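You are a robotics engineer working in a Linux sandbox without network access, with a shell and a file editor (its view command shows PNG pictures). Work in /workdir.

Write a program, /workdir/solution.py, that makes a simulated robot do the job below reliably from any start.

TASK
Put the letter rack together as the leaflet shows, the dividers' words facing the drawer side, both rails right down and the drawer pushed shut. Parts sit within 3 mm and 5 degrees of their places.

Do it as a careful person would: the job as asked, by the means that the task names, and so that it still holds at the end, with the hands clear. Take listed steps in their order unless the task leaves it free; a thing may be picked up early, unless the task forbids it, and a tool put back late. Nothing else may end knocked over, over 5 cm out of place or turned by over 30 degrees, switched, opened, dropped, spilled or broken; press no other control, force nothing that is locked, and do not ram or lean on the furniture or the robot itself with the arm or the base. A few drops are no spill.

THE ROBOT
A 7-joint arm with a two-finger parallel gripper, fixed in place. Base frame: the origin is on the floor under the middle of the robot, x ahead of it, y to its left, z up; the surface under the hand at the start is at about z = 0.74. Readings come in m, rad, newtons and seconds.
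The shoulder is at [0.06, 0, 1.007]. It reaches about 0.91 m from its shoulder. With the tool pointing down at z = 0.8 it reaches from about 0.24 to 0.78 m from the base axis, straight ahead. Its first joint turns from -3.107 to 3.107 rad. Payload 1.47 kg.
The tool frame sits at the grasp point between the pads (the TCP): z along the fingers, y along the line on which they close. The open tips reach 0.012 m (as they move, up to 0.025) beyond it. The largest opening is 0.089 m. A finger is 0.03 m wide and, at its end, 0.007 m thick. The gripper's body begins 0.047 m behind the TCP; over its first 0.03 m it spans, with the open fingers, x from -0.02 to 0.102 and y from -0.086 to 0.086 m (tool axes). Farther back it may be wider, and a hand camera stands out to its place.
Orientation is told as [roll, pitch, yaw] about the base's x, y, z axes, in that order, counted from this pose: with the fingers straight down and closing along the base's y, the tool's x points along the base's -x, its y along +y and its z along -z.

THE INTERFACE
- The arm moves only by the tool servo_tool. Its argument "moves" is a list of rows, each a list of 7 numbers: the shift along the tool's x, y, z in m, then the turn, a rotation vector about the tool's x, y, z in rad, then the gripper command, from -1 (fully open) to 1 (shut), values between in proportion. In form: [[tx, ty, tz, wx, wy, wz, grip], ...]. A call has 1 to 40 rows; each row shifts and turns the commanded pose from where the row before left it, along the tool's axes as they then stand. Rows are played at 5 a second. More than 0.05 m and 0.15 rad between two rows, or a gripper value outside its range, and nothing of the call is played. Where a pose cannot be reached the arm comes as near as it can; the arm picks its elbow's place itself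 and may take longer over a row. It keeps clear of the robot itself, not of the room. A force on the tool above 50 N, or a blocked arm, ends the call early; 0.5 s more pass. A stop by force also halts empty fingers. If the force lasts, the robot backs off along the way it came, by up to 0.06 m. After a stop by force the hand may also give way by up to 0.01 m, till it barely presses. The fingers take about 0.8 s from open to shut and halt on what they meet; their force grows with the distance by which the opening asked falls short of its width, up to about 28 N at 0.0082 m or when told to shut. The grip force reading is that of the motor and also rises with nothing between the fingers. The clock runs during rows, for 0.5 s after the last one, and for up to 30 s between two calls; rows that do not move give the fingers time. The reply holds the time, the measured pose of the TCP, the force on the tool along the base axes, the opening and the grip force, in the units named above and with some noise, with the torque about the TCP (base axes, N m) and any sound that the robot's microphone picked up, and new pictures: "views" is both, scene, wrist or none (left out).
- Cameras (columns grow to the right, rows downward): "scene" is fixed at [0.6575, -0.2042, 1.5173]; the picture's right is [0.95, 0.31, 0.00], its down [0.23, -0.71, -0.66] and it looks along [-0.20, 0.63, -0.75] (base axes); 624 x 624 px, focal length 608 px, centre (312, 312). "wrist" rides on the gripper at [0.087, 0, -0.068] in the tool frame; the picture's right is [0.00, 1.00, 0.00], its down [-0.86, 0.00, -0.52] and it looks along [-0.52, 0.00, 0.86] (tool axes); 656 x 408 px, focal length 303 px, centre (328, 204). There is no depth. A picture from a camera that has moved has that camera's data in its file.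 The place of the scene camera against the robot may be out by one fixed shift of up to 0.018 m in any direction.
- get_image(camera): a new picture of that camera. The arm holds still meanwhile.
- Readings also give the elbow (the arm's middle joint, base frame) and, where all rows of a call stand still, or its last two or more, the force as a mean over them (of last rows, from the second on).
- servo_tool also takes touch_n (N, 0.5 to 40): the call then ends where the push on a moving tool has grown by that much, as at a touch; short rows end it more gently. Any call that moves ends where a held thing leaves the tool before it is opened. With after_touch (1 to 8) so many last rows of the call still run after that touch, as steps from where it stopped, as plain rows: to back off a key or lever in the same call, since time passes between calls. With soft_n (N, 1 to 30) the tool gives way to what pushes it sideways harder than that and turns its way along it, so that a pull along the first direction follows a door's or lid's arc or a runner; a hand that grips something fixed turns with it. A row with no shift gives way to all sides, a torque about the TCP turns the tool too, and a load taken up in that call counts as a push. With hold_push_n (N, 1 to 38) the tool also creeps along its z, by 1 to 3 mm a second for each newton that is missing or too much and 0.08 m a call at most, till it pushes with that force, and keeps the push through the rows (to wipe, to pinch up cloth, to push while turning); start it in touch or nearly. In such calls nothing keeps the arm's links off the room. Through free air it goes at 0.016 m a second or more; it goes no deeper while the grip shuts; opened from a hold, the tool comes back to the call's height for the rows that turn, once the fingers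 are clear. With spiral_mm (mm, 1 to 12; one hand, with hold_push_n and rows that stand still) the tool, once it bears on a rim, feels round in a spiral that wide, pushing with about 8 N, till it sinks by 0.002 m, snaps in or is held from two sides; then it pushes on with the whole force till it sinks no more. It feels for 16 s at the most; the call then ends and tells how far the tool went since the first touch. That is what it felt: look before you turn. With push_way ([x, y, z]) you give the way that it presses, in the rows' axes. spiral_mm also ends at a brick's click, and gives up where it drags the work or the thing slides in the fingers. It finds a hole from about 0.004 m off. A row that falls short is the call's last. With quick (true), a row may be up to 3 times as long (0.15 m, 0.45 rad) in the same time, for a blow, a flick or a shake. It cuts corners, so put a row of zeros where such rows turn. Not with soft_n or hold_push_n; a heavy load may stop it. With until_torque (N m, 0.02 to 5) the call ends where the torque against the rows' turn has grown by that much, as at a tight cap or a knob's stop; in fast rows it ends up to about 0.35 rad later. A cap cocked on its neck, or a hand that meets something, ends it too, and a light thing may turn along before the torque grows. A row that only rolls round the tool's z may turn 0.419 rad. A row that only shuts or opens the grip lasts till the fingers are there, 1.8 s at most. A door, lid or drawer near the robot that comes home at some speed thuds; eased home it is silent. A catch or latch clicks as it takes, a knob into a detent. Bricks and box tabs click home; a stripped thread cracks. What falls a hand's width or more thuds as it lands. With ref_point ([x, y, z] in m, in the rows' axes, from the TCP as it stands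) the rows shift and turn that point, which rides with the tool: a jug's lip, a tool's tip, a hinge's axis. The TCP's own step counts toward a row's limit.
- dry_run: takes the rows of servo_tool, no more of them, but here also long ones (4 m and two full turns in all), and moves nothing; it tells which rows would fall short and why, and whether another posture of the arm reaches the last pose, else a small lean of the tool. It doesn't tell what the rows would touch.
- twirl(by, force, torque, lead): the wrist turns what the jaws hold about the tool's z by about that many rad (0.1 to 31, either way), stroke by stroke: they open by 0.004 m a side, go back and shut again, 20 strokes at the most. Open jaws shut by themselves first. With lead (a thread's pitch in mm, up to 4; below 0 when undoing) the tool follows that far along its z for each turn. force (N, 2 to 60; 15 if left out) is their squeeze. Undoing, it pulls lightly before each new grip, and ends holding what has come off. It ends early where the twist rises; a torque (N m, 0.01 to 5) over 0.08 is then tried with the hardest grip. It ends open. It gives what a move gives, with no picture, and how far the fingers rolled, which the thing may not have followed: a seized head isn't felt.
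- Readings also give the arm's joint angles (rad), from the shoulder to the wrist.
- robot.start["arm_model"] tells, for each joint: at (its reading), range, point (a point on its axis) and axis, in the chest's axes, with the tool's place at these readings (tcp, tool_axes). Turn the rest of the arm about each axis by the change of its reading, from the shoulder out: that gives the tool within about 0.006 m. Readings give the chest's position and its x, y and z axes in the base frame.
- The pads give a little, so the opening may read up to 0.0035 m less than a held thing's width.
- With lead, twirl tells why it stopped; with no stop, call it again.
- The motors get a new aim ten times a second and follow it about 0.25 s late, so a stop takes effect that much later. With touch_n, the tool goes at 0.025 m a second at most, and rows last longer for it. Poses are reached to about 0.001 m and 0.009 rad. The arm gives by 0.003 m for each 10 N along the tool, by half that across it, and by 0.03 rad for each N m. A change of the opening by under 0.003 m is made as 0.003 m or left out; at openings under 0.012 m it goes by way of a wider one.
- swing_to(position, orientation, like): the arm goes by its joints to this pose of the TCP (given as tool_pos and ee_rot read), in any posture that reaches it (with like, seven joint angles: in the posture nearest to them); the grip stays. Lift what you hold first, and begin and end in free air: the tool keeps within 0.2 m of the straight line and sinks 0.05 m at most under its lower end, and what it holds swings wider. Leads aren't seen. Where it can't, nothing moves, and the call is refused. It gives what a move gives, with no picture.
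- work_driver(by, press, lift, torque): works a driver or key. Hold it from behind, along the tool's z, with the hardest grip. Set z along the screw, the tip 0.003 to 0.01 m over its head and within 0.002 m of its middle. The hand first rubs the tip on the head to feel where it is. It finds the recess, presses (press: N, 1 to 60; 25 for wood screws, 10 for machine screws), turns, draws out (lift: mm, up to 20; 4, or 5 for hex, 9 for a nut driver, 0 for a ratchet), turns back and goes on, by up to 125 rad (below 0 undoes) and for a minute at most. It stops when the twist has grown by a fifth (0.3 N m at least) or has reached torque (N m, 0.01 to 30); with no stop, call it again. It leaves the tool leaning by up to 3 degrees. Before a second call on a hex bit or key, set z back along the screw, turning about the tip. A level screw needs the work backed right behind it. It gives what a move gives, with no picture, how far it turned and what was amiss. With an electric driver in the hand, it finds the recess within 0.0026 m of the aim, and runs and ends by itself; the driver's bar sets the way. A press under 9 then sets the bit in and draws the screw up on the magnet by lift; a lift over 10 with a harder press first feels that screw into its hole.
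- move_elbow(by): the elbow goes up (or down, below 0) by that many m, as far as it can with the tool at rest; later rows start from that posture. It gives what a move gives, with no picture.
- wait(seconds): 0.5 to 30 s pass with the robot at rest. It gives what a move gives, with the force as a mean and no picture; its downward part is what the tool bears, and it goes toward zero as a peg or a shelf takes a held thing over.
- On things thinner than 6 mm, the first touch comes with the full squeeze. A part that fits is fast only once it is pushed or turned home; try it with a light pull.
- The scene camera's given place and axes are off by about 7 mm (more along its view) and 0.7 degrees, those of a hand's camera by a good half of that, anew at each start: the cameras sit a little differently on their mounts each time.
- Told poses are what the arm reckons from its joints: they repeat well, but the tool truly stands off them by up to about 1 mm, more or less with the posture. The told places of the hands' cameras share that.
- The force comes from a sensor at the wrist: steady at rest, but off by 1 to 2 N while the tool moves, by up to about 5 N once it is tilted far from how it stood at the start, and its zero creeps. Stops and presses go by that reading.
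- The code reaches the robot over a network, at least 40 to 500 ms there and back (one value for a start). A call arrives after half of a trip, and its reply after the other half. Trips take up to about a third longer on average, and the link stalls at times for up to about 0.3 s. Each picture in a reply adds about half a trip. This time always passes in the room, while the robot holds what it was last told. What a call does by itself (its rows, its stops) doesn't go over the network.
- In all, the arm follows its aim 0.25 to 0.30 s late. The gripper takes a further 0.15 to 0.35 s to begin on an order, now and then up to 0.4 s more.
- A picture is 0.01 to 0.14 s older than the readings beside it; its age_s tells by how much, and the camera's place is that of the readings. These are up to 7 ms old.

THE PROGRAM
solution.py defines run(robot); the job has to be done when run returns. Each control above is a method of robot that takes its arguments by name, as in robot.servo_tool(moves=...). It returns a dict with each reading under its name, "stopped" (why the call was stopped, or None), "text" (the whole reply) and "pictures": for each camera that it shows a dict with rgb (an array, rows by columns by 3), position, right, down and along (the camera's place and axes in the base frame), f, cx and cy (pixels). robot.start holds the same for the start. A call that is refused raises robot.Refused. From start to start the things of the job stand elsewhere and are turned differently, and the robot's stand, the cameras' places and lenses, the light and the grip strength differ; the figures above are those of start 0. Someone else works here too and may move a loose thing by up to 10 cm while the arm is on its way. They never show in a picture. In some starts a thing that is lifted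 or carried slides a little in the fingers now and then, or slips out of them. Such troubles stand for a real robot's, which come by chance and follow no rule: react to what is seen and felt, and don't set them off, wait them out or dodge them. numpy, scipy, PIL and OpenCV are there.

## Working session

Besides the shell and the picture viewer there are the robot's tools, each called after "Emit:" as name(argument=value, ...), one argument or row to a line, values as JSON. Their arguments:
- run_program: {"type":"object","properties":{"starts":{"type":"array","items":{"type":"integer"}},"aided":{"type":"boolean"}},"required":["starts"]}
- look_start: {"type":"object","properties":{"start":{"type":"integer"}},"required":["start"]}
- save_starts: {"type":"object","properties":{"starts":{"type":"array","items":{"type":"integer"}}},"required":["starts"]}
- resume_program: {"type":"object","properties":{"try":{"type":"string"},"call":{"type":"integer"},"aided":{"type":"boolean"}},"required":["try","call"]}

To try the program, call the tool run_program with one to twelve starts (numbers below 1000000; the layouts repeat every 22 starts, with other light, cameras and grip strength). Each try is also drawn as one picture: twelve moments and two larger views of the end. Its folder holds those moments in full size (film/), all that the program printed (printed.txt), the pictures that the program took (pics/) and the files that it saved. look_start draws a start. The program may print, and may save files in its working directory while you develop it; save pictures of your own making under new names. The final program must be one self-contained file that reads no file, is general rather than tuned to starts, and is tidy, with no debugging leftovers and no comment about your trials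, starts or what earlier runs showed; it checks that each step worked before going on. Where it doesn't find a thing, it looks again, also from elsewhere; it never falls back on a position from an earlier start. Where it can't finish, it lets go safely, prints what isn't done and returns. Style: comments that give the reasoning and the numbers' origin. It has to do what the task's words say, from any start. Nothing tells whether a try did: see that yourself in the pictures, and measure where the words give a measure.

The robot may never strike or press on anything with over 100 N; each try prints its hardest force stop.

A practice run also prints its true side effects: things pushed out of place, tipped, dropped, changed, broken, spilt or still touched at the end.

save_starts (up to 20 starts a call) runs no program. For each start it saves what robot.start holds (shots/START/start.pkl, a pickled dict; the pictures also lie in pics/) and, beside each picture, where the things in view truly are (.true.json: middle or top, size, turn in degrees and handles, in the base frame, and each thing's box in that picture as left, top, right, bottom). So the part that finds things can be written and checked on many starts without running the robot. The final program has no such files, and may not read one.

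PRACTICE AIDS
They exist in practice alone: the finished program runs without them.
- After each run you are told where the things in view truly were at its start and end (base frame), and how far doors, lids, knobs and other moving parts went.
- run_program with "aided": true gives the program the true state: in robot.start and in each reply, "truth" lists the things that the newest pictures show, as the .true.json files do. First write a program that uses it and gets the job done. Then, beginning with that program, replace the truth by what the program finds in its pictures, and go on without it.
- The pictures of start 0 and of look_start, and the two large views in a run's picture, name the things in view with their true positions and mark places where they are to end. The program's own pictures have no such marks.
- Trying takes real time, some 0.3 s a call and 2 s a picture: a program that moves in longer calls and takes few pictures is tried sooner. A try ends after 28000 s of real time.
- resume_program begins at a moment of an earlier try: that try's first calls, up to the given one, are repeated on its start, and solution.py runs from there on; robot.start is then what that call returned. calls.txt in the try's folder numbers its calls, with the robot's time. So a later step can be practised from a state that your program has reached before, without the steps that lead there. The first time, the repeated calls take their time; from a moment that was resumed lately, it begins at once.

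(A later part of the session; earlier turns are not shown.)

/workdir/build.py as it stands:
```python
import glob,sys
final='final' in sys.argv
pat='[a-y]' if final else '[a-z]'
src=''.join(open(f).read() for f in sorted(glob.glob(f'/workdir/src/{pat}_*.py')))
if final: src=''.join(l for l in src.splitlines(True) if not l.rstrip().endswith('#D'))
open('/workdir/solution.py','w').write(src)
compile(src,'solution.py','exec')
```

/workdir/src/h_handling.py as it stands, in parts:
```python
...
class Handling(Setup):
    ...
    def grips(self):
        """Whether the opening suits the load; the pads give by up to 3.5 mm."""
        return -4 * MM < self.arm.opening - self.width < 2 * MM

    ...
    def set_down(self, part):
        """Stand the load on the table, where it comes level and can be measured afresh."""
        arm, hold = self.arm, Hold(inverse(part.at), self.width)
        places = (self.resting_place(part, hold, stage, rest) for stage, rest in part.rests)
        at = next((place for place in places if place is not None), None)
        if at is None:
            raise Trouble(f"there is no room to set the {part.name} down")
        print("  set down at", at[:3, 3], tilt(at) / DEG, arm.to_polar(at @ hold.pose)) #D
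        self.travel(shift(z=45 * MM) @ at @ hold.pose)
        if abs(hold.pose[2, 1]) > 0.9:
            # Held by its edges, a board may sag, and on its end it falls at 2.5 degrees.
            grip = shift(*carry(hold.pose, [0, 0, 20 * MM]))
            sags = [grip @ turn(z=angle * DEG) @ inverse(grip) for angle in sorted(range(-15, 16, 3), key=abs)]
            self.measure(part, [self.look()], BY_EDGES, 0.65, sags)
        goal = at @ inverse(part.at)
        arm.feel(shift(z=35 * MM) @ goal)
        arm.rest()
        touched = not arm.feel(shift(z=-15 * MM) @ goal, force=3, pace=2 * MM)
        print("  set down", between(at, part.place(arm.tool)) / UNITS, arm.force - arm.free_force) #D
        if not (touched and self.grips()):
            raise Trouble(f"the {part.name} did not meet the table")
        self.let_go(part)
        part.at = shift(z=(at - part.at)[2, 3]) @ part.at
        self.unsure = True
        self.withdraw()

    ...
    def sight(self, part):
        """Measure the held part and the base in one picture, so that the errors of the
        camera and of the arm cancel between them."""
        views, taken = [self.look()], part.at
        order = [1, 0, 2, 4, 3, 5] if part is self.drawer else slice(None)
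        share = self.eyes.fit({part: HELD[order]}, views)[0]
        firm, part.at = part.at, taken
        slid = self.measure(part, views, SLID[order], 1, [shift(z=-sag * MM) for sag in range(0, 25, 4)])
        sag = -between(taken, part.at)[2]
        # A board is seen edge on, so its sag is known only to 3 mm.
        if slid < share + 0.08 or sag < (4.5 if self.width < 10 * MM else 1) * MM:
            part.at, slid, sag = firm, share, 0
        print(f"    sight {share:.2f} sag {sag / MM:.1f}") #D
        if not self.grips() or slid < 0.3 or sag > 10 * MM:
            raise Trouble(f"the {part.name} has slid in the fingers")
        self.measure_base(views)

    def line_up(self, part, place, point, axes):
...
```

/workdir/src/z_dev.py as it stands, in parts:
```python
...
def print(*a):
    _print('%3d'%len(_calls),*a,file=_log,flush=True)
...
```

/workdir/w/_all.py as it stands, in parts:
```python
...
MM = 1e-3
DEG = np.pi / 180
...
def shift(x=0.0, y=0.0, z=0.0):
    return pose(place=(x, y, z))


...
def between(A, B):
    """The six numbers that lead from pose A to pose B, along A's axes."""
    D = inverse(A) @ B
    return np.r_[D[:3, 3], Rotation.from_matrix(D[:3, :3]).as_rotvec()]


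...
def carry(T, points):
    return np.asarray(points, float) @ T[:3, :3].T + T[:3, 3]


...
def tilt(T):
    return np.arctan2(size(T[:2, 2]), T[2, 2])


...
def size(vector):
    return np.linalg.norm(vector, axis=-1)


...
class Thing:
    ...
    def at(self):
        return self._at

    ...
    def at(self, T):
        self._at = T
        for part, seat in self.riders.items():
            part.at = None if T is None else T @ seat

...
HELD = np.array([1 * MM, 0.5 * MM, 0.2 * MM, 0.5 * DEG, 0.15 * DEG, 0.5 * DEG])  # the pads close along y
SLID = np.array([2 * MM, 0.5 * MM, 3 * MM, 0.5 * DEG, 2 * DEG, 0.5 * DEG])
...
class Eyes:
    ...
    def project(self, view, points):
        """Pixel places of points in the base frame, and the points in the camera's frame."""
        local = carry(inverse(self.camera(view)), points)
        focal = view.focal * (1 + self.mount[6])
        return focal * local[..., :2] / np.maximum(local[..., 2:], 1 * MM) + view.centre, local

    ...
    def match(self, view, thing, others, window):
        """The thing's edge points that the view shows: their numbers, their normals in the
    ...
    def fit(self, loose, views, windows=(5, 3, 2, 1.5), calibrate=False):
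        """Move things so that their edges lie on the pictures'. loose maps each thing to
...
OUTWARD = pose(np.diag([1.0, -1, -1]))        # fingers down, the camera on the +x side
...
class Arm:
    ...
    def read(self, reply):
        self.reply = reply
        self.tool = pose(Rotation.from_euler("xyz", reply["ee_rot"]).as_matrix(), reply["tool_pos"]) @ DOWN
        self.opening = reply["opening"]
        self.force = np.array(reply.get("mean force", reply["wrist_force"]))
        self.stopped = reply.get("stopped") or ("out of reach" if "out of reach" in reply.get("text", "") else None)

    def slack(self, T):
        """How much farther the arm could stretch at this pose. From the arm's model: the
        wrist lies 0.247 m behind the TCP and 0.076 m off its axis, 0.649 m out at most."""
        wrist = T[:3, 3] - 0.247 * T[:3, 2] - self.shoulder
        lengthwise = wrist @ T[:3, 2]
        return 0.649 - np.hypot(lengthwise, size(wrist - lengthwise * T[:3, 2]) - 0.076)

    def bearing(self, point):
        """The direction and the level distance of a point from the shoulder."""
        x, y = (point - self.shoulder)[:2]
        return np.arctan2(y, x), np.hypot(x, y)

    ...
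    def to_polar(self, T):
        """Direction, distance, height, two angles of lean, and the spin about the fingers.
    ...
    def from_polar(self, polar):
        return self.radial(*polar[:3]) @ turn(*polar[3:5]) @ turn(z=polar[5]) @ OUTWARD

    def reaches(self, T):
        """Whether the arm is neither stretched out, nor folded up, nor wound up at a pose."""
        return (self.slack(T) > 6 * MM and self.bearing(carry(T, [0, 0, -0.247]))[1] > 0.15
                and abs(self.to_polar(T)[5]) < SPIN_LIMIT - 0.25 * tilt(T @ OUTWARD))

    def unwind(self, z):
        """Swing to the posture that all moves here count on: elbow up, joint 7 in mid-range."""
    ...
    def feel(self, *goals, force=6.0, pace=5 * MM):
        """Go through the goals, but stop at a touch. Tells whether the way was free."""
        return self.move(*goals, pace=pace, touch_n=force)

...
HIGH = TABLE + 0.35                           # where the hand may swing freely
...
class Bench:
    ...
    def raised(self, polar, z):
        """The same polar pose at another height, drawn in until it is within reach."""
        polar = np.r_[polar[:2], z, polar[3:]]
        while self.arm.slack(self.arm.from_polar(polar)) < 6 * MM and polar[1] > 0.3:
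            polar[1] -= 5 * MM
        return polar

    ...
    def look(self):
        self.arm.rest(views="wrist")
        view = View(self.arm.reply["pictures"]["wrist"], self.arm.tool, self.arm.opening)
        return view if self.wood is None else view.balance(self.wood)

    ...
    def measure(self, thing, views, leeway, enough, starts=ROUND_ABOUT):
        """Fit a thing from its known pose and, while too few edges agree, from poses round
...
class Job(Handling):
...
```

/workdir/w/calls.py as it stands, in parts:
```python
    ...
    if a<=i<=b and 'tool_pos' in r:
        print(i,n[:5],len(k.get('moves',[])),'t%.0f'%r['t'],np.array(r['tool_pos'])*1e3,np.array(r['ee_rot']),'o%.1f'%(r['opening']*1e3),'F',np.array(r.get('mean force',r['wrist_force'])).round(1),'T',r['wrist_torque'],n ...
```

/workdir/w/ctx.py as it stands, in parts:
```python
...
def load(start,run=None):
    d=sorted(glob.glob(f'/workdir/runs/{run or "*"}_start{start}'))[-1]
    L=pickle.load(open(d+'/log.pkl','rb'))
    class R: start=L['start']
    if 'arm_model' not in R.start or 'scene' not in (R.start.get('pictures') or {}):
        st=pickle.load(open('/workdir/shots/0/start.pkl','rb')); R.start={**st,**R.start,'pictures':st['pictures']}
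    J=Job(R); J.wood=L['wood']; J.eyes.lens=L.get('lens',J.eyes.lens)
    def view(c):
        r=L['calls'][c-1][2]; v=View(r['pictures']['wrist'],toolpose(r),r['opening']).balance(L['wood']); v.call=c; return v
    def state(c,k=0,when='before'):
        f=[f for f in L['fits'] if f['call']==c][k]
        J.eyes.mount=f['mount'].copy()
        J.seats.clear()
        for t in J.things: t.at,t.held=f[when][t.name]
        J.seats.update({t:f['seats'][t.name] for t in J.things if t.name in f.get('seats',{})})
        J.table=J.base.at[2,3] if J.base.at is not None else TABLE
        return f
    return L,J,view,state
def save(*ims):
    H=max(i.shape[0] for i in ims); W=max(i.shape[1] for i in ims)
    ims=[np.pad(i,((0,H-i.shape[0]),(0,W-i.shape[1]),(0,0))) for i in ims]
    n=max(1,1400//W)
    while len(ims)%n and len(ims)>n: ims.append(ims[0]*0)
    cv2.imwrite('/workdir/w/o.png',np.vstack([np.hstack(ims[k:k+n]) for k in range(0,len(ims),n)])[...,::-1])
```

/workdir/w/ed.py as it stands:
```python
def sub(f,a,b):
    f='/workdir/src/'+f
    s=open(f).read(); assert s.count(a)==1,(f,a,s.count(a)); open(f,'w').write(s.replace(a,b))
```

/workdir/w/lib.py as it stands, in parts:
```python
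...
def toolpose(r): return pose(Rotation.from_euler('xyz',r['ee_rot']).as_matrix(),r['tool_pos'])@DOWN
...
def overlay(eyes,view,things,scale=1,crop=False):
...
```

```bash
cd /workdir/w && cat > q.py <<'E'
from ctx import *
import collections
for d in sorted(glob.glob('/workdir/runs/02[0-4]_start*')):
    try: L=pickle.load(open(d+'/log.pkl','rb'))
    except Exception as e: continue
    J=Job(type('R',(),{'start':L['start']})) if 'arm_model' in L['start'] and 'scene' in L['start']['pictures'] else None
    n=0
    for i,(name,k,r) in enumerate(L['calls']):
        if 'out of reach' in r['text'] and n<3:
            n+=1
            T=toolpose(r)
            print(d[-11:],i+1,len(k.get('moves',[])),np.round(r['joint angles'],2),J.arm.to_polar(T).round(2), 'slack %.3f'%J.arm.slack(T)); 
            if n==1: print('     ',r['text'][:420].replace('\n',' | '))
print(L['start']['arm_model'])
E
python q.py
```

```text
024_start22 227 4 [-0.24  0.74  2.2   2.8  -1.54  1.23  2.08] [ 1.61  0.37  0.9  -0.52 -0.57 -0.73] slack 0.450
      t: 672.5 | tool_pos: [0.0442, 0.3664, 0.8957] | ee_rot: [0.005, 0.768, -2.26] | wrist_force: [0.5, 0.5, -0.6] | wrist_torque: [0.02, -0.01, 0.01] | opening: 0.0444 | finger_force: 0.1 | joint angles: [-0.239, 0.745, 2.201, 2.803, -1.543, 1.234, 2.082] | elbow: [0.2412, 0.0001, 1.243] | out of reach, approached as far as the arm can: row 3 (row 3: the arm would meet the robot's body; short by 0.022 m and 0.0 rad) | joints allow a turn ab
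024_start22 230 5 [-0.24  0.74  2.2   2.8  -1.54  1.23  2.08] [ 1.61  0.37  0.9  -0.52 -0.57 -0.73] slack 0.450
024_start22 231 8 [-0.25  0.76  2.22  2.8  -1.52  1.25  2.06] [ 1.61  0.37  0.9  -0.52 -0.57 -0.73] slack 0.449
024_start28 153 28 [-0.66  0.03  2.7   2.47 -1.32  0.99  2.29] [ 1.67  0.45  0.91 -0.8  -0.55 -0.97] slack 0.348
      t: 499.3 | tool_pos: [0.0161, 0.4469, 0.9069] | ee_rot: [0.009, 0.972, -2.435] | wrist_force: [0.0, 0.1, 0.1] | wrist_torque: [-0.07, 0.1, -0.01] | opening: 0.006 | finger_force: 27.8 | joint angles: [-0.665, 0.028, 2.695, 2.473, -1.323, 0.99, 2.292] | elbow: [0.0428, 0.042, 1.301] | out of reach, approached as far as the arm can: row 25 (row 25: the arm would meet the robot's body; short by 0.022 m and 0.0 rad) | joints allow a turn ab
024_start30 179 8 [-1.9  -1.08  1.89  1.09 -3.06 -1.66  2.35] [ 0.41  0.43  1.02 -0.87  0.27  0.59] slack 0.154
      t: 587.9 | tool_pos: [0.4579, 0.1723, 1.0182] | ee_rot: [0.674, -0.663, -2.381] | wrist_force: [0.5, 0.1, 0.0] | wrist_torque: [-0.02, 0.05, -0.07] | opening: 0.036 | finger_force: 0.2 | joint angles: [-1.902, -1.075, 1.894, 1.094, -3.056, -1.656, 2.349] | elbow: [0.193, 0.2349, 1.1321] | out of reach, approached as far as the arm can: row 5 (row 5: joint 5, 6 at its end (1 is at the shoulder); short by 0.006 m and 0.0 rad) | joints all
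024_start30 196 4 [-0.11 -2.02 -1.58  3.16 -1.03  1.44 -0.73] [-0.1   0.23  0.89  0.57 -0.53  0.83] slack 0.539
024_start30 211 4 [-0.11 -2.01 -1.63  3.16 -1.08  1.45 -0.71] [-0.1   0.23  0.89  0.57 -0.52  0.82] slack 0.541
{'at': [1.27933, -0.5997, -0.64822, 2.05739, -0.34715, 1.58249, -2.42566], 'range': [[-3.05433, 3.05433], [-2.02458, 2.05949], [-3.05433, 3.05433], [-0.05236, 3.15905], [-3.05433, 3.05433], [-1.65806, 3.10669], [-3.05433, 3.05433]], 'point': [[0.06, 0.0, 0.0], [0.06, 0.0, 0.0], [0.0125, -0.1584, 0.2419], [0.0528, -0.1344, 0.2655], [0.3278, 0.07, 0.3424], [0.3278, 0.07, 0.3424], [0.3851, 0.1199, 0.2454]], 'axis': [[0.0, 0.0, 1.0], [-0.9578, 0.2874, 0.0], [-0.1622, -0.5405, 0.8256], [-0.6203, 0.7065, 0.3407], [0.7542, 0.6566, 0.0117], [-0.6566, 0.7542, 0.0004], [-0.0003, 0.0004, -1.0]], 'slides': [False, False, False, False, False, False, False], 'tcp': [0.385, 0.12, 0.0956], 'tool_axes': [[-1.0, -0.0003, 0.0003], [-0.0003, 1.0, 0.0004], [-0.0003, 0.0004, -1.0]]}
```

```bash
cd /workdir/w && cat ed.py && python - <<'E'
from ed import sub
sub('h_handling.py','''        views, taken = [self.look()], part.at
        order = [1, 0, 2, 4, 3, 5] if part is self.drawer else slice(None)
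        share = self.eyes.fit({part: HELD[order]}, views)[0]
        firm, part.at = part.at, taken
        slid = self.measure(part, views, SLID[order], 1, [shift(z=-sag * MM) for sag in range(0, 25, 4)])
        sag = -between(taken, part.at)[2]
        # A board is seen edge on, so its sag is known only to 3 mm.
        if slid < share + 0.08 or sag < (4.5 if self.width < 10 * MM else 1) * MM:
            part.at, slid, sag = firm, share, 0
        print(f"    sight {share:.2f} sag {sag / MM:.1f}") #D
        if not self.grips() or slid < 0.3 or sag > 10 * MM:
''','''        views, taken = [self.look()], part.at
        order = [1, 0, 2, 4, 3, 5] if part is self.drawer else slice(None)
        share, sag = self.eyes.fit({part: HELD[order]}, views)[0], 0
        # A board is seen edge on, which hardly shows whether it has sagged; that is felt later.
        if part in (self.drawer, self.cup):
            firm, part.at = part.at, taken
            slid = self.measure(part, views, SLID[order], 1, [shift(z=-mm * MM) for mm in range(0, 25, 4)])
            if slid > share + 0.08 and between(taken, part.at)[2] < -1 * MM:
                share, sag = slid, -between(taken, part.at)[2]
            else:
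                part.at = firm
        print(f"    sight {share:.2f} sag {sag / MM:.1f}") #D
        if not self.grips() or share < 0.3 or sag > 10 * MM:
''')
sub('h_handling.py','arm.feel(shift(z=-15 * MM) @ goal, force=3, pace=2 * MM)','arm.feel(shift(z=-25 * MM) @ goal, force=3, pace=2 * MM)')
E
cat > drill.py <<'E'
def _work(s):
    arm=s.arm; rng=np.random.default_rng(int(os.getcwd().split('start')[-1].split('_')[0])); out=[]
    arm.unwind(HIGH); start=arm.to_polar(arm.aim)
    while len(out)<700:
        m,a=rng.uniform(0.2,1.2),rng.uniform(-np.pi,np.pi)
        p=np.array([start[0]+rng.uniform(-.4,.4),rng.uniform(.22,.85),rng.uniform(.76,.92),m*np.cos(a),m*np.sin(a),rng.uniform(-2.6,2.6)])
        if not arm.reaches(arm.from_polar(p)): continue
        down=s.raised(p,p[2]+.15)
        stops=[start+(down-start)*k/8 for k in range(1,9)]+[down+(p-down)*k/4 for k in range(1,5)]
        path=[arm.aim]+[arm.from_polar(q) for q in stops]
        r=arm.robot.r.dry_run(moves=[[*between(a_,b_).tolist(),-1.0] for a_,b_ in zip(path,path[1:])])
        out.append((p,r['text']))
    print(r)
    pickle.dump((start,out),open('reach.pkl','wb'))
Job.work=_work
Job.give_up=lambda s:None
E
cd .. && python build.py
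```

```text
def sub(f,a,b):
    f='/workdir/src/'+f
    s=open(f).read(); assert s.count(a)==1,(f,a,s.count(a)); open(f,'w').write(s.replace(a,b))
```

Emit:
run_program(
  starts=[22,23],
)

```text
start 22: the program ran to its end; ended at 156 s after 701 calls; force stops 0; side effects: none; picture: runs/025_start22/film.png
truly, at the start (base frame, m): letter rack base middle [0.561, 0.433, 0.761], turned -20.0 degrees; red divider middle [0.319, 0.574, 0.784], turned -48.0 degrees; yellow divider middle [0.278, 0.537, 0.794], turned -48.0 degrees; green divider middle [0.401, 0.647, 0.804], turned -48.0 degrees; blue divider middle [0.36, 0.61, 0.814], turned -48.0 degrees; notched rail middle [0.665, 0.264, 0.766], turned 42.0 degrees; notched rail middle [0.698, 0.227, 0.766], turned 42.0 degrees; pen cup middle [0.811, 0.227, 0.783], turned -48.0 degrees; stamp drawer middle [0.719, 0.145, 0.759], turned -48.0 degrees; divider tray middle [0.349, 0.6, 0.749], turned -48.0 degrees
truly, at the end (base frame, m): letter rack base middle [0.561, 0.433, 0.761], turned -20.0 degrees; red divider middle [0.319, 0.574, 0.784], turned -48.0 degrees; yellow divider middle [0.278, 0.537, 0.794], turned -48.0 degrees; green divider middle [0.401, 0.647, 0.804], turned -48.0 degrees; blue divider middle [0.36, 0.61, 0.814], turned -48.0 degrees; notched rail middle [0.665, 0.264, 0.766], turned 42.0 degrees; notched rail middle [0.698, 0.227, 0.766], turned 42.0 degrees; pen cup middle [0.811, 0.227, 0.783], turned -48.0 degrees; stamp drawer middle [0.719, 0.145, 0.759], turned -48.0 degrees; divider tray middle [0.349, 0.6, 0.749], turned -48.0 degrees

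start 23: the program ran to its end; ended at 246 s after 701 calls; force stops 0; side effects: none; picture: runs/025_start23/film.png
truly, at the start (base frame, m): letter rack base middle [0.683, 0.002, 0.761], turned -141.0 degrees; red divider middle [0.618, 0.302, 0.784], turned -106.0 degrees; yellow divider middle [0.565, 0.317, 0.794], turned -106.0 degrees; green divider middle [0.724, 0.272, 0.804], turned -106.0 degrees; blue divider middle [0.671, 0.287, 0.814], turned -106.0 degrees; notched rail middle [0.676, -0.21, 0.766], turned 1.0 degrees; notched rail middle [0.677, -0.26, 0.766], turned 1.0 degrees; pen cup middle [0.763, -0.334, 0.783], turned -89.0 degrees; stamp drawer middle [0.639, -0.336, 0.759], turned -89.0 degrees; divider tray middle [0.656, 0.291, 0.749], turned -106.0 degrees
truly, at the end (base frame, m): letter rack base middle [0.683, 0.002, 0.761], turned -141.0 degrees; red divider middle [0.618, 0.302, 0.784], turned -106.0 degrees; yellow divider middle [0.565, 0.317, 0.794], turned -106.0 degrees; green divider middle [0.724, 0.272, 0.804], turned -106.0 degrees; blue divider middle [0.671, 0.287, 0.814], turned -106.0 degrees; notched rail middle [0.676, -0.21, 0.766], turned 1.0 degrees; notched rail middle [0.677, -0.26, 0.766], turned 1.0 degrees; pen cup middle [0.763, -0.334, 0.783], turned -89.0 degrees; stamp drawer middle [0.639, -0.336, 0.759], turned -89.0 degrees; divider tray middle [0.656, 0.291, 0.749], turned -106.0 degrees
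```

```bash
cd /workdir/w && tail -3 ../runs/025_start22/dev.txt | cut -c1-600; cat > q.py <<'E'
from ctx import *
import re,collections
rows=[]
for st in (22,23):
    start,out=pickle.load(open(f'/workdir/runs/025_start{st}/reach.pkl','rb'))
    L,J,_,_=load(st,'025'); arm=J.arm
    for p,t in out:
        T=arm.from_polar(p); w=carry(T,[0,0,-.247])
        kind='body' if "robot's body" in t else 'joint' if 'at its end' in t else 'other' if 'short by' in t else 'ok'
        rows.append((kind,arm.bearing(w)[1],size(w-arm.shoulder),w[2],arm.slack(T),tilt(T@OUTWARD),*p[1:],t))
print(collections.Counter(r[0] for r in rows))
print(collections.Counter(re.sub(r'[\d.]+ (m|rad)|row \d+','',r[-1])[:160] for r in rows).most_common(12))
A=np.array([r[1:-1] for r in rows]); K=np.array([r[0] for r in rows])
names='wr wd wz slack tilt r z lx ly spin'.split()
for j in (0,1,3,4,7,8,9):
    edges=np.quantile(A[:,j],np.linspace(0,1,11))
    print(names[j],' '.join('%.2f:%s'%(a,'/'.join(str(((K==k)&(A[:,j]>=a)&(A[:,j]<=b)).sum()) for k in ('body','joint','other'))) for a,b in zip(edges,edges[1:])))
pickle.dump((A,K,[r[-1] for r in rows]),open('reach_all.pkl','wb'))
E
python q.py
```

```text
  1 {'stopped': None, 'text': 'every row is in reach', 'every row is in reach': '', 'pictures': {}}
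  1 real 145 cpu 3 sim 4 unfinished
Counter({'ok': 1381, 'joint': 11, 'body': 8})
[('every row is in reach', 1381), ("would fall short: , 11, 12 (: the arm would meet the robot's body; short by  and ; another posture of the arm reaches the last pose)", 3), ('would fall short: , 12 (: joint 4 at its end (1 is at the shoulder); short by  and ; another posture of the arm reaches the last pose)', 2), ("would fall short:  (: the arm would meet the robot's body; short by  and ; another posture of the arm reaches the last pose)", 2), ('would fall short: , 10, 11, 12 (: joint 4, 7 at its end (1 is at the shoulder); short by  and ; another posture of the arm reaches the last pose)', 1), ('would fall short: , 12 (: joint 2, 4 at its end (1 is at the shoulder); short by  and ; another posture of the arm reaches the last pose)', 1), ('would fall short: , 10, 11, 12 (: joint 4 at its end (1 is at the shoulder); short by  and ; no clear posture reaches the last pose from here; it does with the ', 1), ('would fall short: , 9, 10, 11, 12 (: joint 7 at its end (1 is at the shoulder); short by  and ; another posture of the arm reaches the last pose)', 1), ("would fall short: , 12 (: the arm would meet the robot's body; short by  and ; another posture of the arm reaches the last pose)", 1), ('would fall short:  (: joint 2, 4 at its end (1 is at the shoulder); short by  and ; another posture of the arm reaches the last pose)', 1), ('would fall short:  (: joint 4 at its end (1 is at the shoulder); short by  and ; another posture of the arm reaches the last pose)', 1), ('would fall short:  (: joint 4, 7 at its end (1 is at the shoulder); short by  and ; another posture of the arm reaches the last pose)', 1)]
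wr 0.15:4/10/0 0.26:2/0/0 0.33:1/0/0 0.38:1/1/0 0.43:0/0/0 0.48:0/0/0 0.52:0/0/0 0.56:0/0/0 0.62:0/0/0 0.66:0/0/0
wd 0.16:4/10/0 0.27:2/0/0 0.34:1/0/0 0.38:1/1/0 0.43:0/0/0 0.48:0/0/0 0.52:0/0/0 0.57:0/0/0 0.62:0/0/0 0.66:0/0/0
slack 0.01:0/0/0 0.05:0/0/0 0.10:0/0/0 0.14:0/0/0 0.19:0/0/0 0.23:0/0/0 0.28:2/1/0 0.33:0/0/0 0.37:1/0/0 0.45:5/10/0
tilt 0.20:0/0/0 0.29:0/0/0 0.37:1/1/0 0.48:0/2/0 0.56:0/0/0 0.67:0/1/0 0.78:2/3/0 0.88:1/1/0 0.98:2/0/0 1.09:2/3/0
lx -1.19:3/1/0 -0.71:2/3/0 -0.48:1/4/0 -0.29:0/0/0 -0.14:0/0/0 0.03:0/1/0 0.21:1/0/0 0.33:0/0/0 0.49:1/2/0 0.73:0/0/0
ly -1.19:2/3/0 -0.79:2/3/0 -0.58:2/4/0 -0.40:1/1/0 -0.26:0/0/0 -0.13:0/0/0 0.01:0/0/0 0.18:1/0/0 0.32:0/0/0 0.52:0/0/0
spin -2.52:4/2/0 -1.93:2/2/0 -1.46:1/0/0 -1.01:1/2/0 -0.51:0/1/0 -0.00:0/0/0 0.46:0/0/0 0.92:0/1/0 1.36:0/0/0 1.84:0/3/0
```

```bash
cd /workdir/w && cat > q.py <<'E'
from ctx import *
A,K,T=pickle.load(open('reach_all.pkl','rb'))
print('wr wd wz slack tilt r z lx ly spin')
for a,k,t in sorted(zip(A.tolist(),K,T)):
    if k!='ok': print(k,np.round(a,2),t[17:100])
print((A[:,0]<.26).sum(),(A[:,0]<.2).sum())
E
python q.py
```

```text
wr wd wz slack tilt r z lx ly spin
joint [ 0.15  0.16  0.97  0.57  0.84  0.23  0.8   0.56 -0.62  1.89]  row 9, 10, 11, 12 (row 9: joint 2, 4 at its end (1 is at the shoulder); short by 0
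joint [ 0.15  0.17  1.07  0.56  0.51  0.23  0.85 -0.31 -0.41  1.07]  row 12 (row 12: joint 2, 4 at its end (1 is at the shoulder); short by 0.009 m and
joint [ 0.15  0.16  0.95  0.55  1.16  0.31  0.85 -0.54 -1.03 -0.74]  row 9, 10, 11, 12 (row 9: joint 4 at its end (1 is at the shoulder); short by 0.02
joint [ 0.16  0.16  1.    0.55  0.43  0.26  0.78  0.05 -0.43  2.18]  row 11, 12 (row 11: joint 4 at its end (1 is at the shoulder); short by 0.029 m an
joint [ 0.16  0.16  1.01  0.56  0.81  0.23  0.83  0.57 -0.57 -0.45]  row 11, 12 (row 11: joint 2, 4 at its end (1 is at the shoulder); short by 0.038 m
joint [ 0.16  0.16  1.    0.56  0.74  0.25  0.82 -0.47 -0.58 -0.79]  row 11, 12 (row 11: joint 4 at its end (1 is at the shoulder); short by 0.026 m an
joint [ 0.17  0.17  1.05  0.55  0.49  0.23  0.83 -0.33 -0.36  1.97]  row 12 (row 12: joint 4 at its end (1 is at the shoulder); short by 0.007 m and 0.
joint [ 0.17  0.18  0.97  0.53  0.97  0.32  0.83 -0.46 -0.85 -2.12]  row 9, 10, 11, 12 (row 9: joint 4, 7 at its end (1 is at the shoulder); short by 0
body [ 0.18  0.18  1.04  0.55  0.39  0.22  0.81  0.29 -0.26 -1.3 ]  row 12 (row 12: the arm would meet the robot's body; short by 0.009 m and 0.0 rad;
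body [ 0.18  0.21  0.89  0.51  1.06  0.28  0.77  0.67 -0.83 -0.87]  row 8, 10, 11, 12 (row 8: the arm would meet the robot's body; short by 0.016 m an
joint [ 0.19  0.19  1.05  0.53  0.78  0.28  0.87 -0.51 -0.59 -2.13]  row 12 (row 12: joint 4, 7 at its end (1 is at the shoulder); short by 0.021 m and
body [ 0.2   0.21  0.94  0.5   0.79  0.31  0.76 -0.48 -0.63 -1.65]  row 10, 11, 12 (row 10: the arm would meet the robot's body; short by 0.008 m and 
body [ 0.2   0.21  0.96  0.51  1.06  0.33  0.84 -0.65 -0.84 -1.9 ]  row 10, 11, 12 (row 10: the arm would meet the robot's body; short by 0.027 m and 
joint [ 0.21  0.23  0.9   0.48  1.19  0.36  0.81 -0.66 -0.99 -1.78]  row 12 (row 12: joint 5, 7 at its end (1 is at the shoulder); short by 0.024 m and
body [ 0.27  0.27  0.96  0.46  0.89  0.32  0.81 -0.74 -0.5  -2.21]  row 10, 11, 12 (row 10: the arm would meet the robot's body; short by 0.009 m and 
body [ 0.3   0.32  0.9   0.41  1.1   0.34  0.78 -0.95 -0.55 -2.05]  row 8, 9, 10, 11, 12 (row 8: the arm would meet the robot's body; short by 0.007 m
body [ 0.37  0.38  0.92  0.33  1.15  0.25  0.82 -1.12  0.25 -2.24]  row 12 (row 12: the arm would meet the robot's body; short by 0.038 m and 0.0 rad;
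body [ 0.4   0.4   1.    0.32  0.83  0.52  0.83 -0.53 -0.64 -1.93]  row 11, 12 (row 11: the arm would meet the robot's body; short by 0.025 m and 0.0 
joint [ 0.41  0.42  0.9   0.3   1.19  0.52  0.81 -0.89 -0.79 -1.83]  row 8, 9, 10, 11, 12 (row 8: joint 7 at its end (1 is at the shoulder); short by 0
147 51
```

View /workdir/runs/024_start22/film.png

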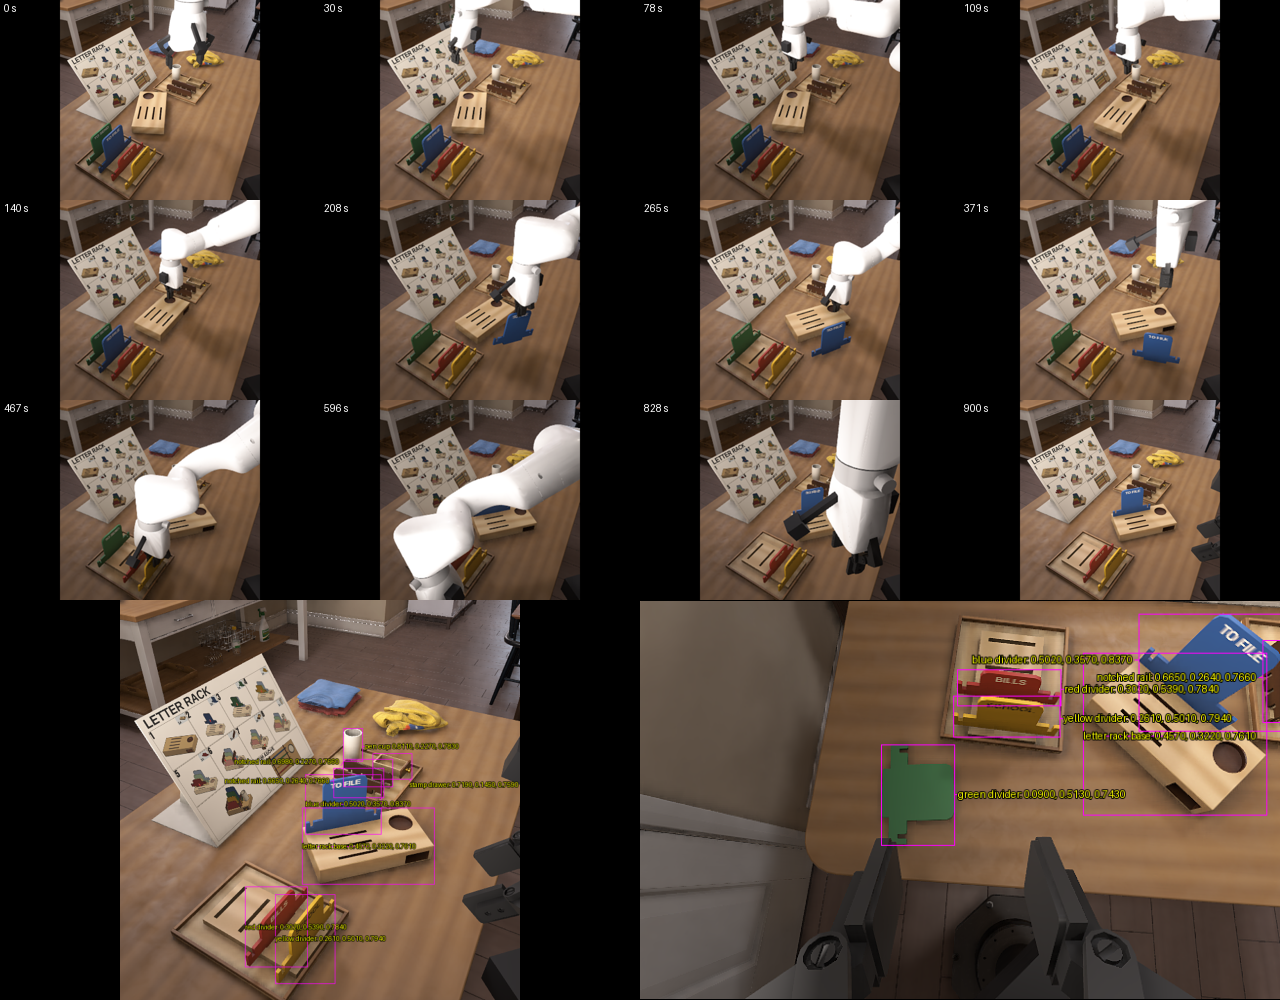

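```bash
cd /workdir/w && rm drill.py && cat > q.py <<'E'
from ctx import *
ims=[]
for st,c,name in ((23,282,'first rail'),(26,None,'first rail'),(31,396,'pen cup'),(27,71,'blue divider')):
    L,J,view,state=load(st,'024')
    if c is None: c=[f['call'] for f in L['fits'] if name in f['loose'] and f['call']>263][0]
    f=state(c,-1,'after')
    t=[t for t in J.things if t.name==name][0]
    for v in f['views'][:3]:
        V=view(v); im=np.clip(V.raw,0,255).astype(np.uint8); p=J.eyes.project(V,t.at[:3,3])[0].astype(int)
        im=np.pad(im,((120,120),(120,120),(0,0)))[p[1]+20:p[1]+220,p[0]+5:p[0]+235]
        ims.append(cv2.resize(im,None,fx=2,fy=2,interpolation=cv2.INTER_CUBIC))
save(*ims)
E
python q.py; sed -n '/DROP first rail/,$p' ../runs/024_start26/dev.txt | grep -v "measure" | head -20
```

```text
262 DROP first rail 25 31 [432.781 448.861 217.692]
262 Mishap: the held thing left the tool
263   LOSE first rail held [432.781 448.861 217.692]
263 STEP find first rail t 720.1
270   confirm first rail: [0.26 0.22 0.22 0.16] 0.97 0.27
282   confirm first rail: [0.08 0.08 0.07 0.06] 0.85 0.10
289   confirm first rail: [0.15 0.15 0.09 0.09] 0.44 0.35
289 Mishap: the first rail is not to be seen
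291 STEP find first rail t 828.4
298   confirm first rail: [0.25 0.24 0.18 0.15] 0.95 0.27
310   confirm first rail: [0.29 0.27 0.16 0.15] 0.63 0.47
316   confirm first rail: [0.11 0.07 0.07 0.06] 0.44 0.24
316 Mishap: the first rail is not to be seen
318 STEP find first rail t 929.9
325   confirm first rail: [0.24 0.2  0.19 0.16] 0.50 0.48
337   confirm first rail: [0.1  0.09 0.09 0.07] 0.82 0.13
344   confirm first rail: [0.09 0.06 0.06 0.06] 0.48 0.19
344 Mishap: the first rail is not to be seen
347 Not done: not seen in place: first rail, second rail, drawer, pen cup
347 real 923 cpu 157 sim 1038 unfinished
```

View /workdir/w/o.png

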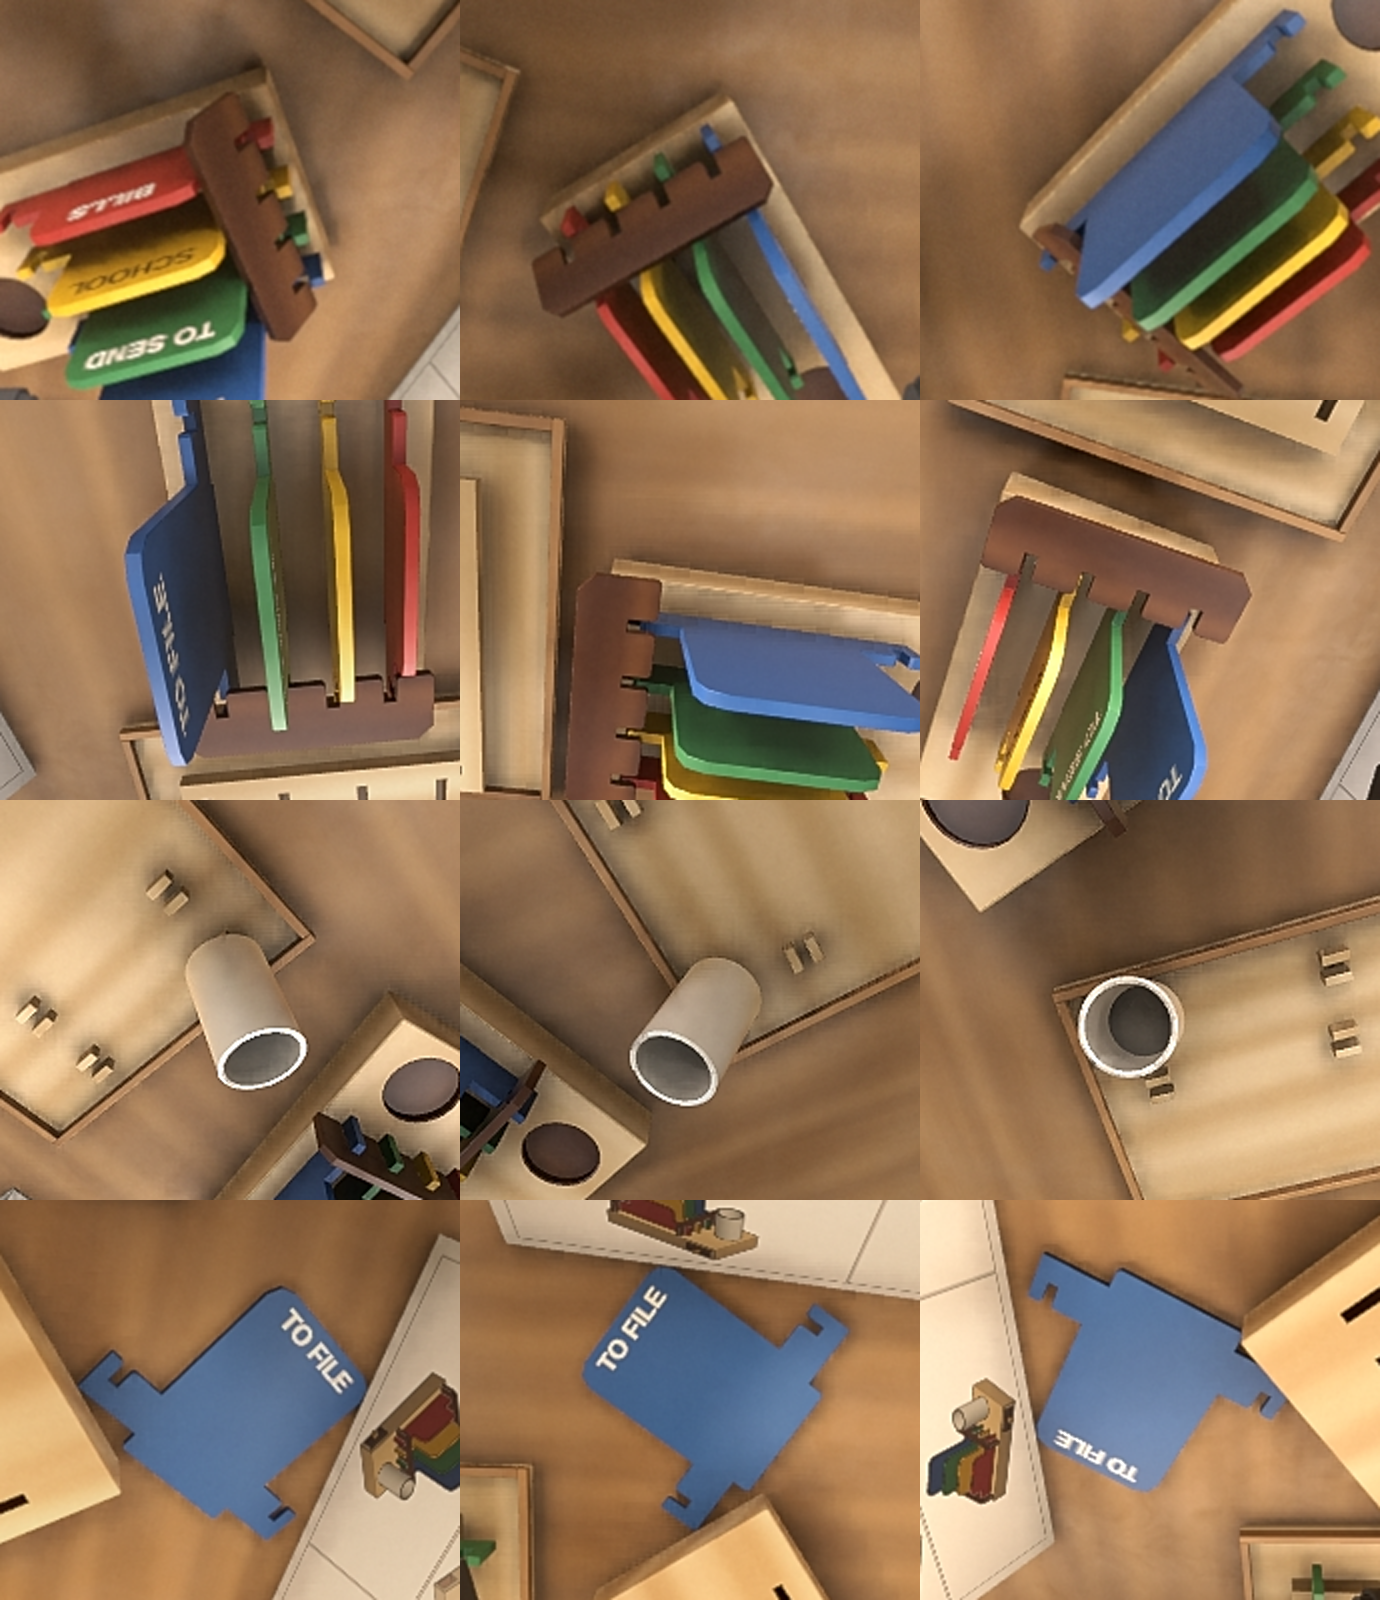

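```bash
cd /workdir/w && cat > q.py <<'E'
from ctx import *
ims=[]
for st,c,name in ((26,270,'first rail'),(31,396,'pen cup')):
    L,J,view,state=load(st,'024')
    fs=[f for f in L['fits'] if f['call']==c]
    for k,f in enumerate(fs[:10]):
        T0,T=f['before'][name][0],f['after'][name][0]
        state(c,k,'after'); t=[t for t in J.things if t.name==name][0]
        n=sum(len(J.eyes.match(view(v),t,J.things,1.5)[0]) for v in f['views'])
        print(st,k,np.round(f['q'],2),n,(T0[:3,3]*1e3).round(),round(tilt(T0)/DEG),'->',(T[:3,3]*1e3).round(),round(tilt(T)/DEG))
    for k in (0,1):
        f=state(c,k,'after'); t=[t for t in J.things if t.name==name][0]
        for v in f['views'][:3]: ims.append(overlay(J.eyes,view(v),[t],3,True)[:400,:460])
save(*ims)
E
python q.py; grep -B3 "left the tool" ../runs/0{18,20,21,23,24}_start*/dev.txt | grep -v DROP | grep -A1 "STEP" | head -0; grep "LOSE.*held" ../runs/0{19,20,21,22,23}_start*/dev.txt | cut -c9-120
```

```text
26 0 [0.16] 865 [405. 468. 789.] 20 -> [405. 469. 795.] 26
26 1 [0.23] 728 [410. 454. 832.] 160 -> [411. 451. 832.] 144
26 2 [0.27] 687 [413. 449. 829.] 147 -> [414. 448. 832.] 139
26 3 [0.22] 972 [402. 471. 791.] 33 -> [402. 470. 800.] 37
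26 4 [0.16] 807 [401. 465. 774.] 0 -> [402. 466. 775.] 3
26 5 [0.19] 415 [398. 444. 745.] 0 -> [398. 447. 744.] 5
26 6 [0.22] 217 [416. 438. 739.] 0 -> [423. 451. 742.] 16
26 7 [0.27] 405 [455. 477. 745.] 0 -> [454. 477. 748.] 1
26 8 [0.2] 719 [383. 390. 774.] 0 -> [387. 389. 771.] 5
26 9 [0.18] 724 [389. 471. 745.] 0 -> [388. 473. 744.] 5
31 0 [0.98] 519 [ 601. -199.  832.] 160 -> [ 600. -199.  830.] 157
31 1 [0.96] 404 [ 600. -224.  761.] 20 -> [ 603. -229.  762.] 23
31 2 [0.39] 379 [ 603. -201.  746.] 0 -> [ 608. -213.  753.] 12
31 3 [0.36] 255 [ 603. -204.  740.] 0 -> [ 608. -214.  742.] 7
31 4 [0.3] 482 [ 612. -210.  775.] 0 -> [ 610. -212.  775.] 2
021_start32/dev.txt: 47   LOSE blue divider held [362.039 604.554  51.993]
021_start32/dev.txt:281   LOSE drawer held [650.43  426.99  131.663]grep: ../runs/019_start*/dev.txt: No such file or directory
```

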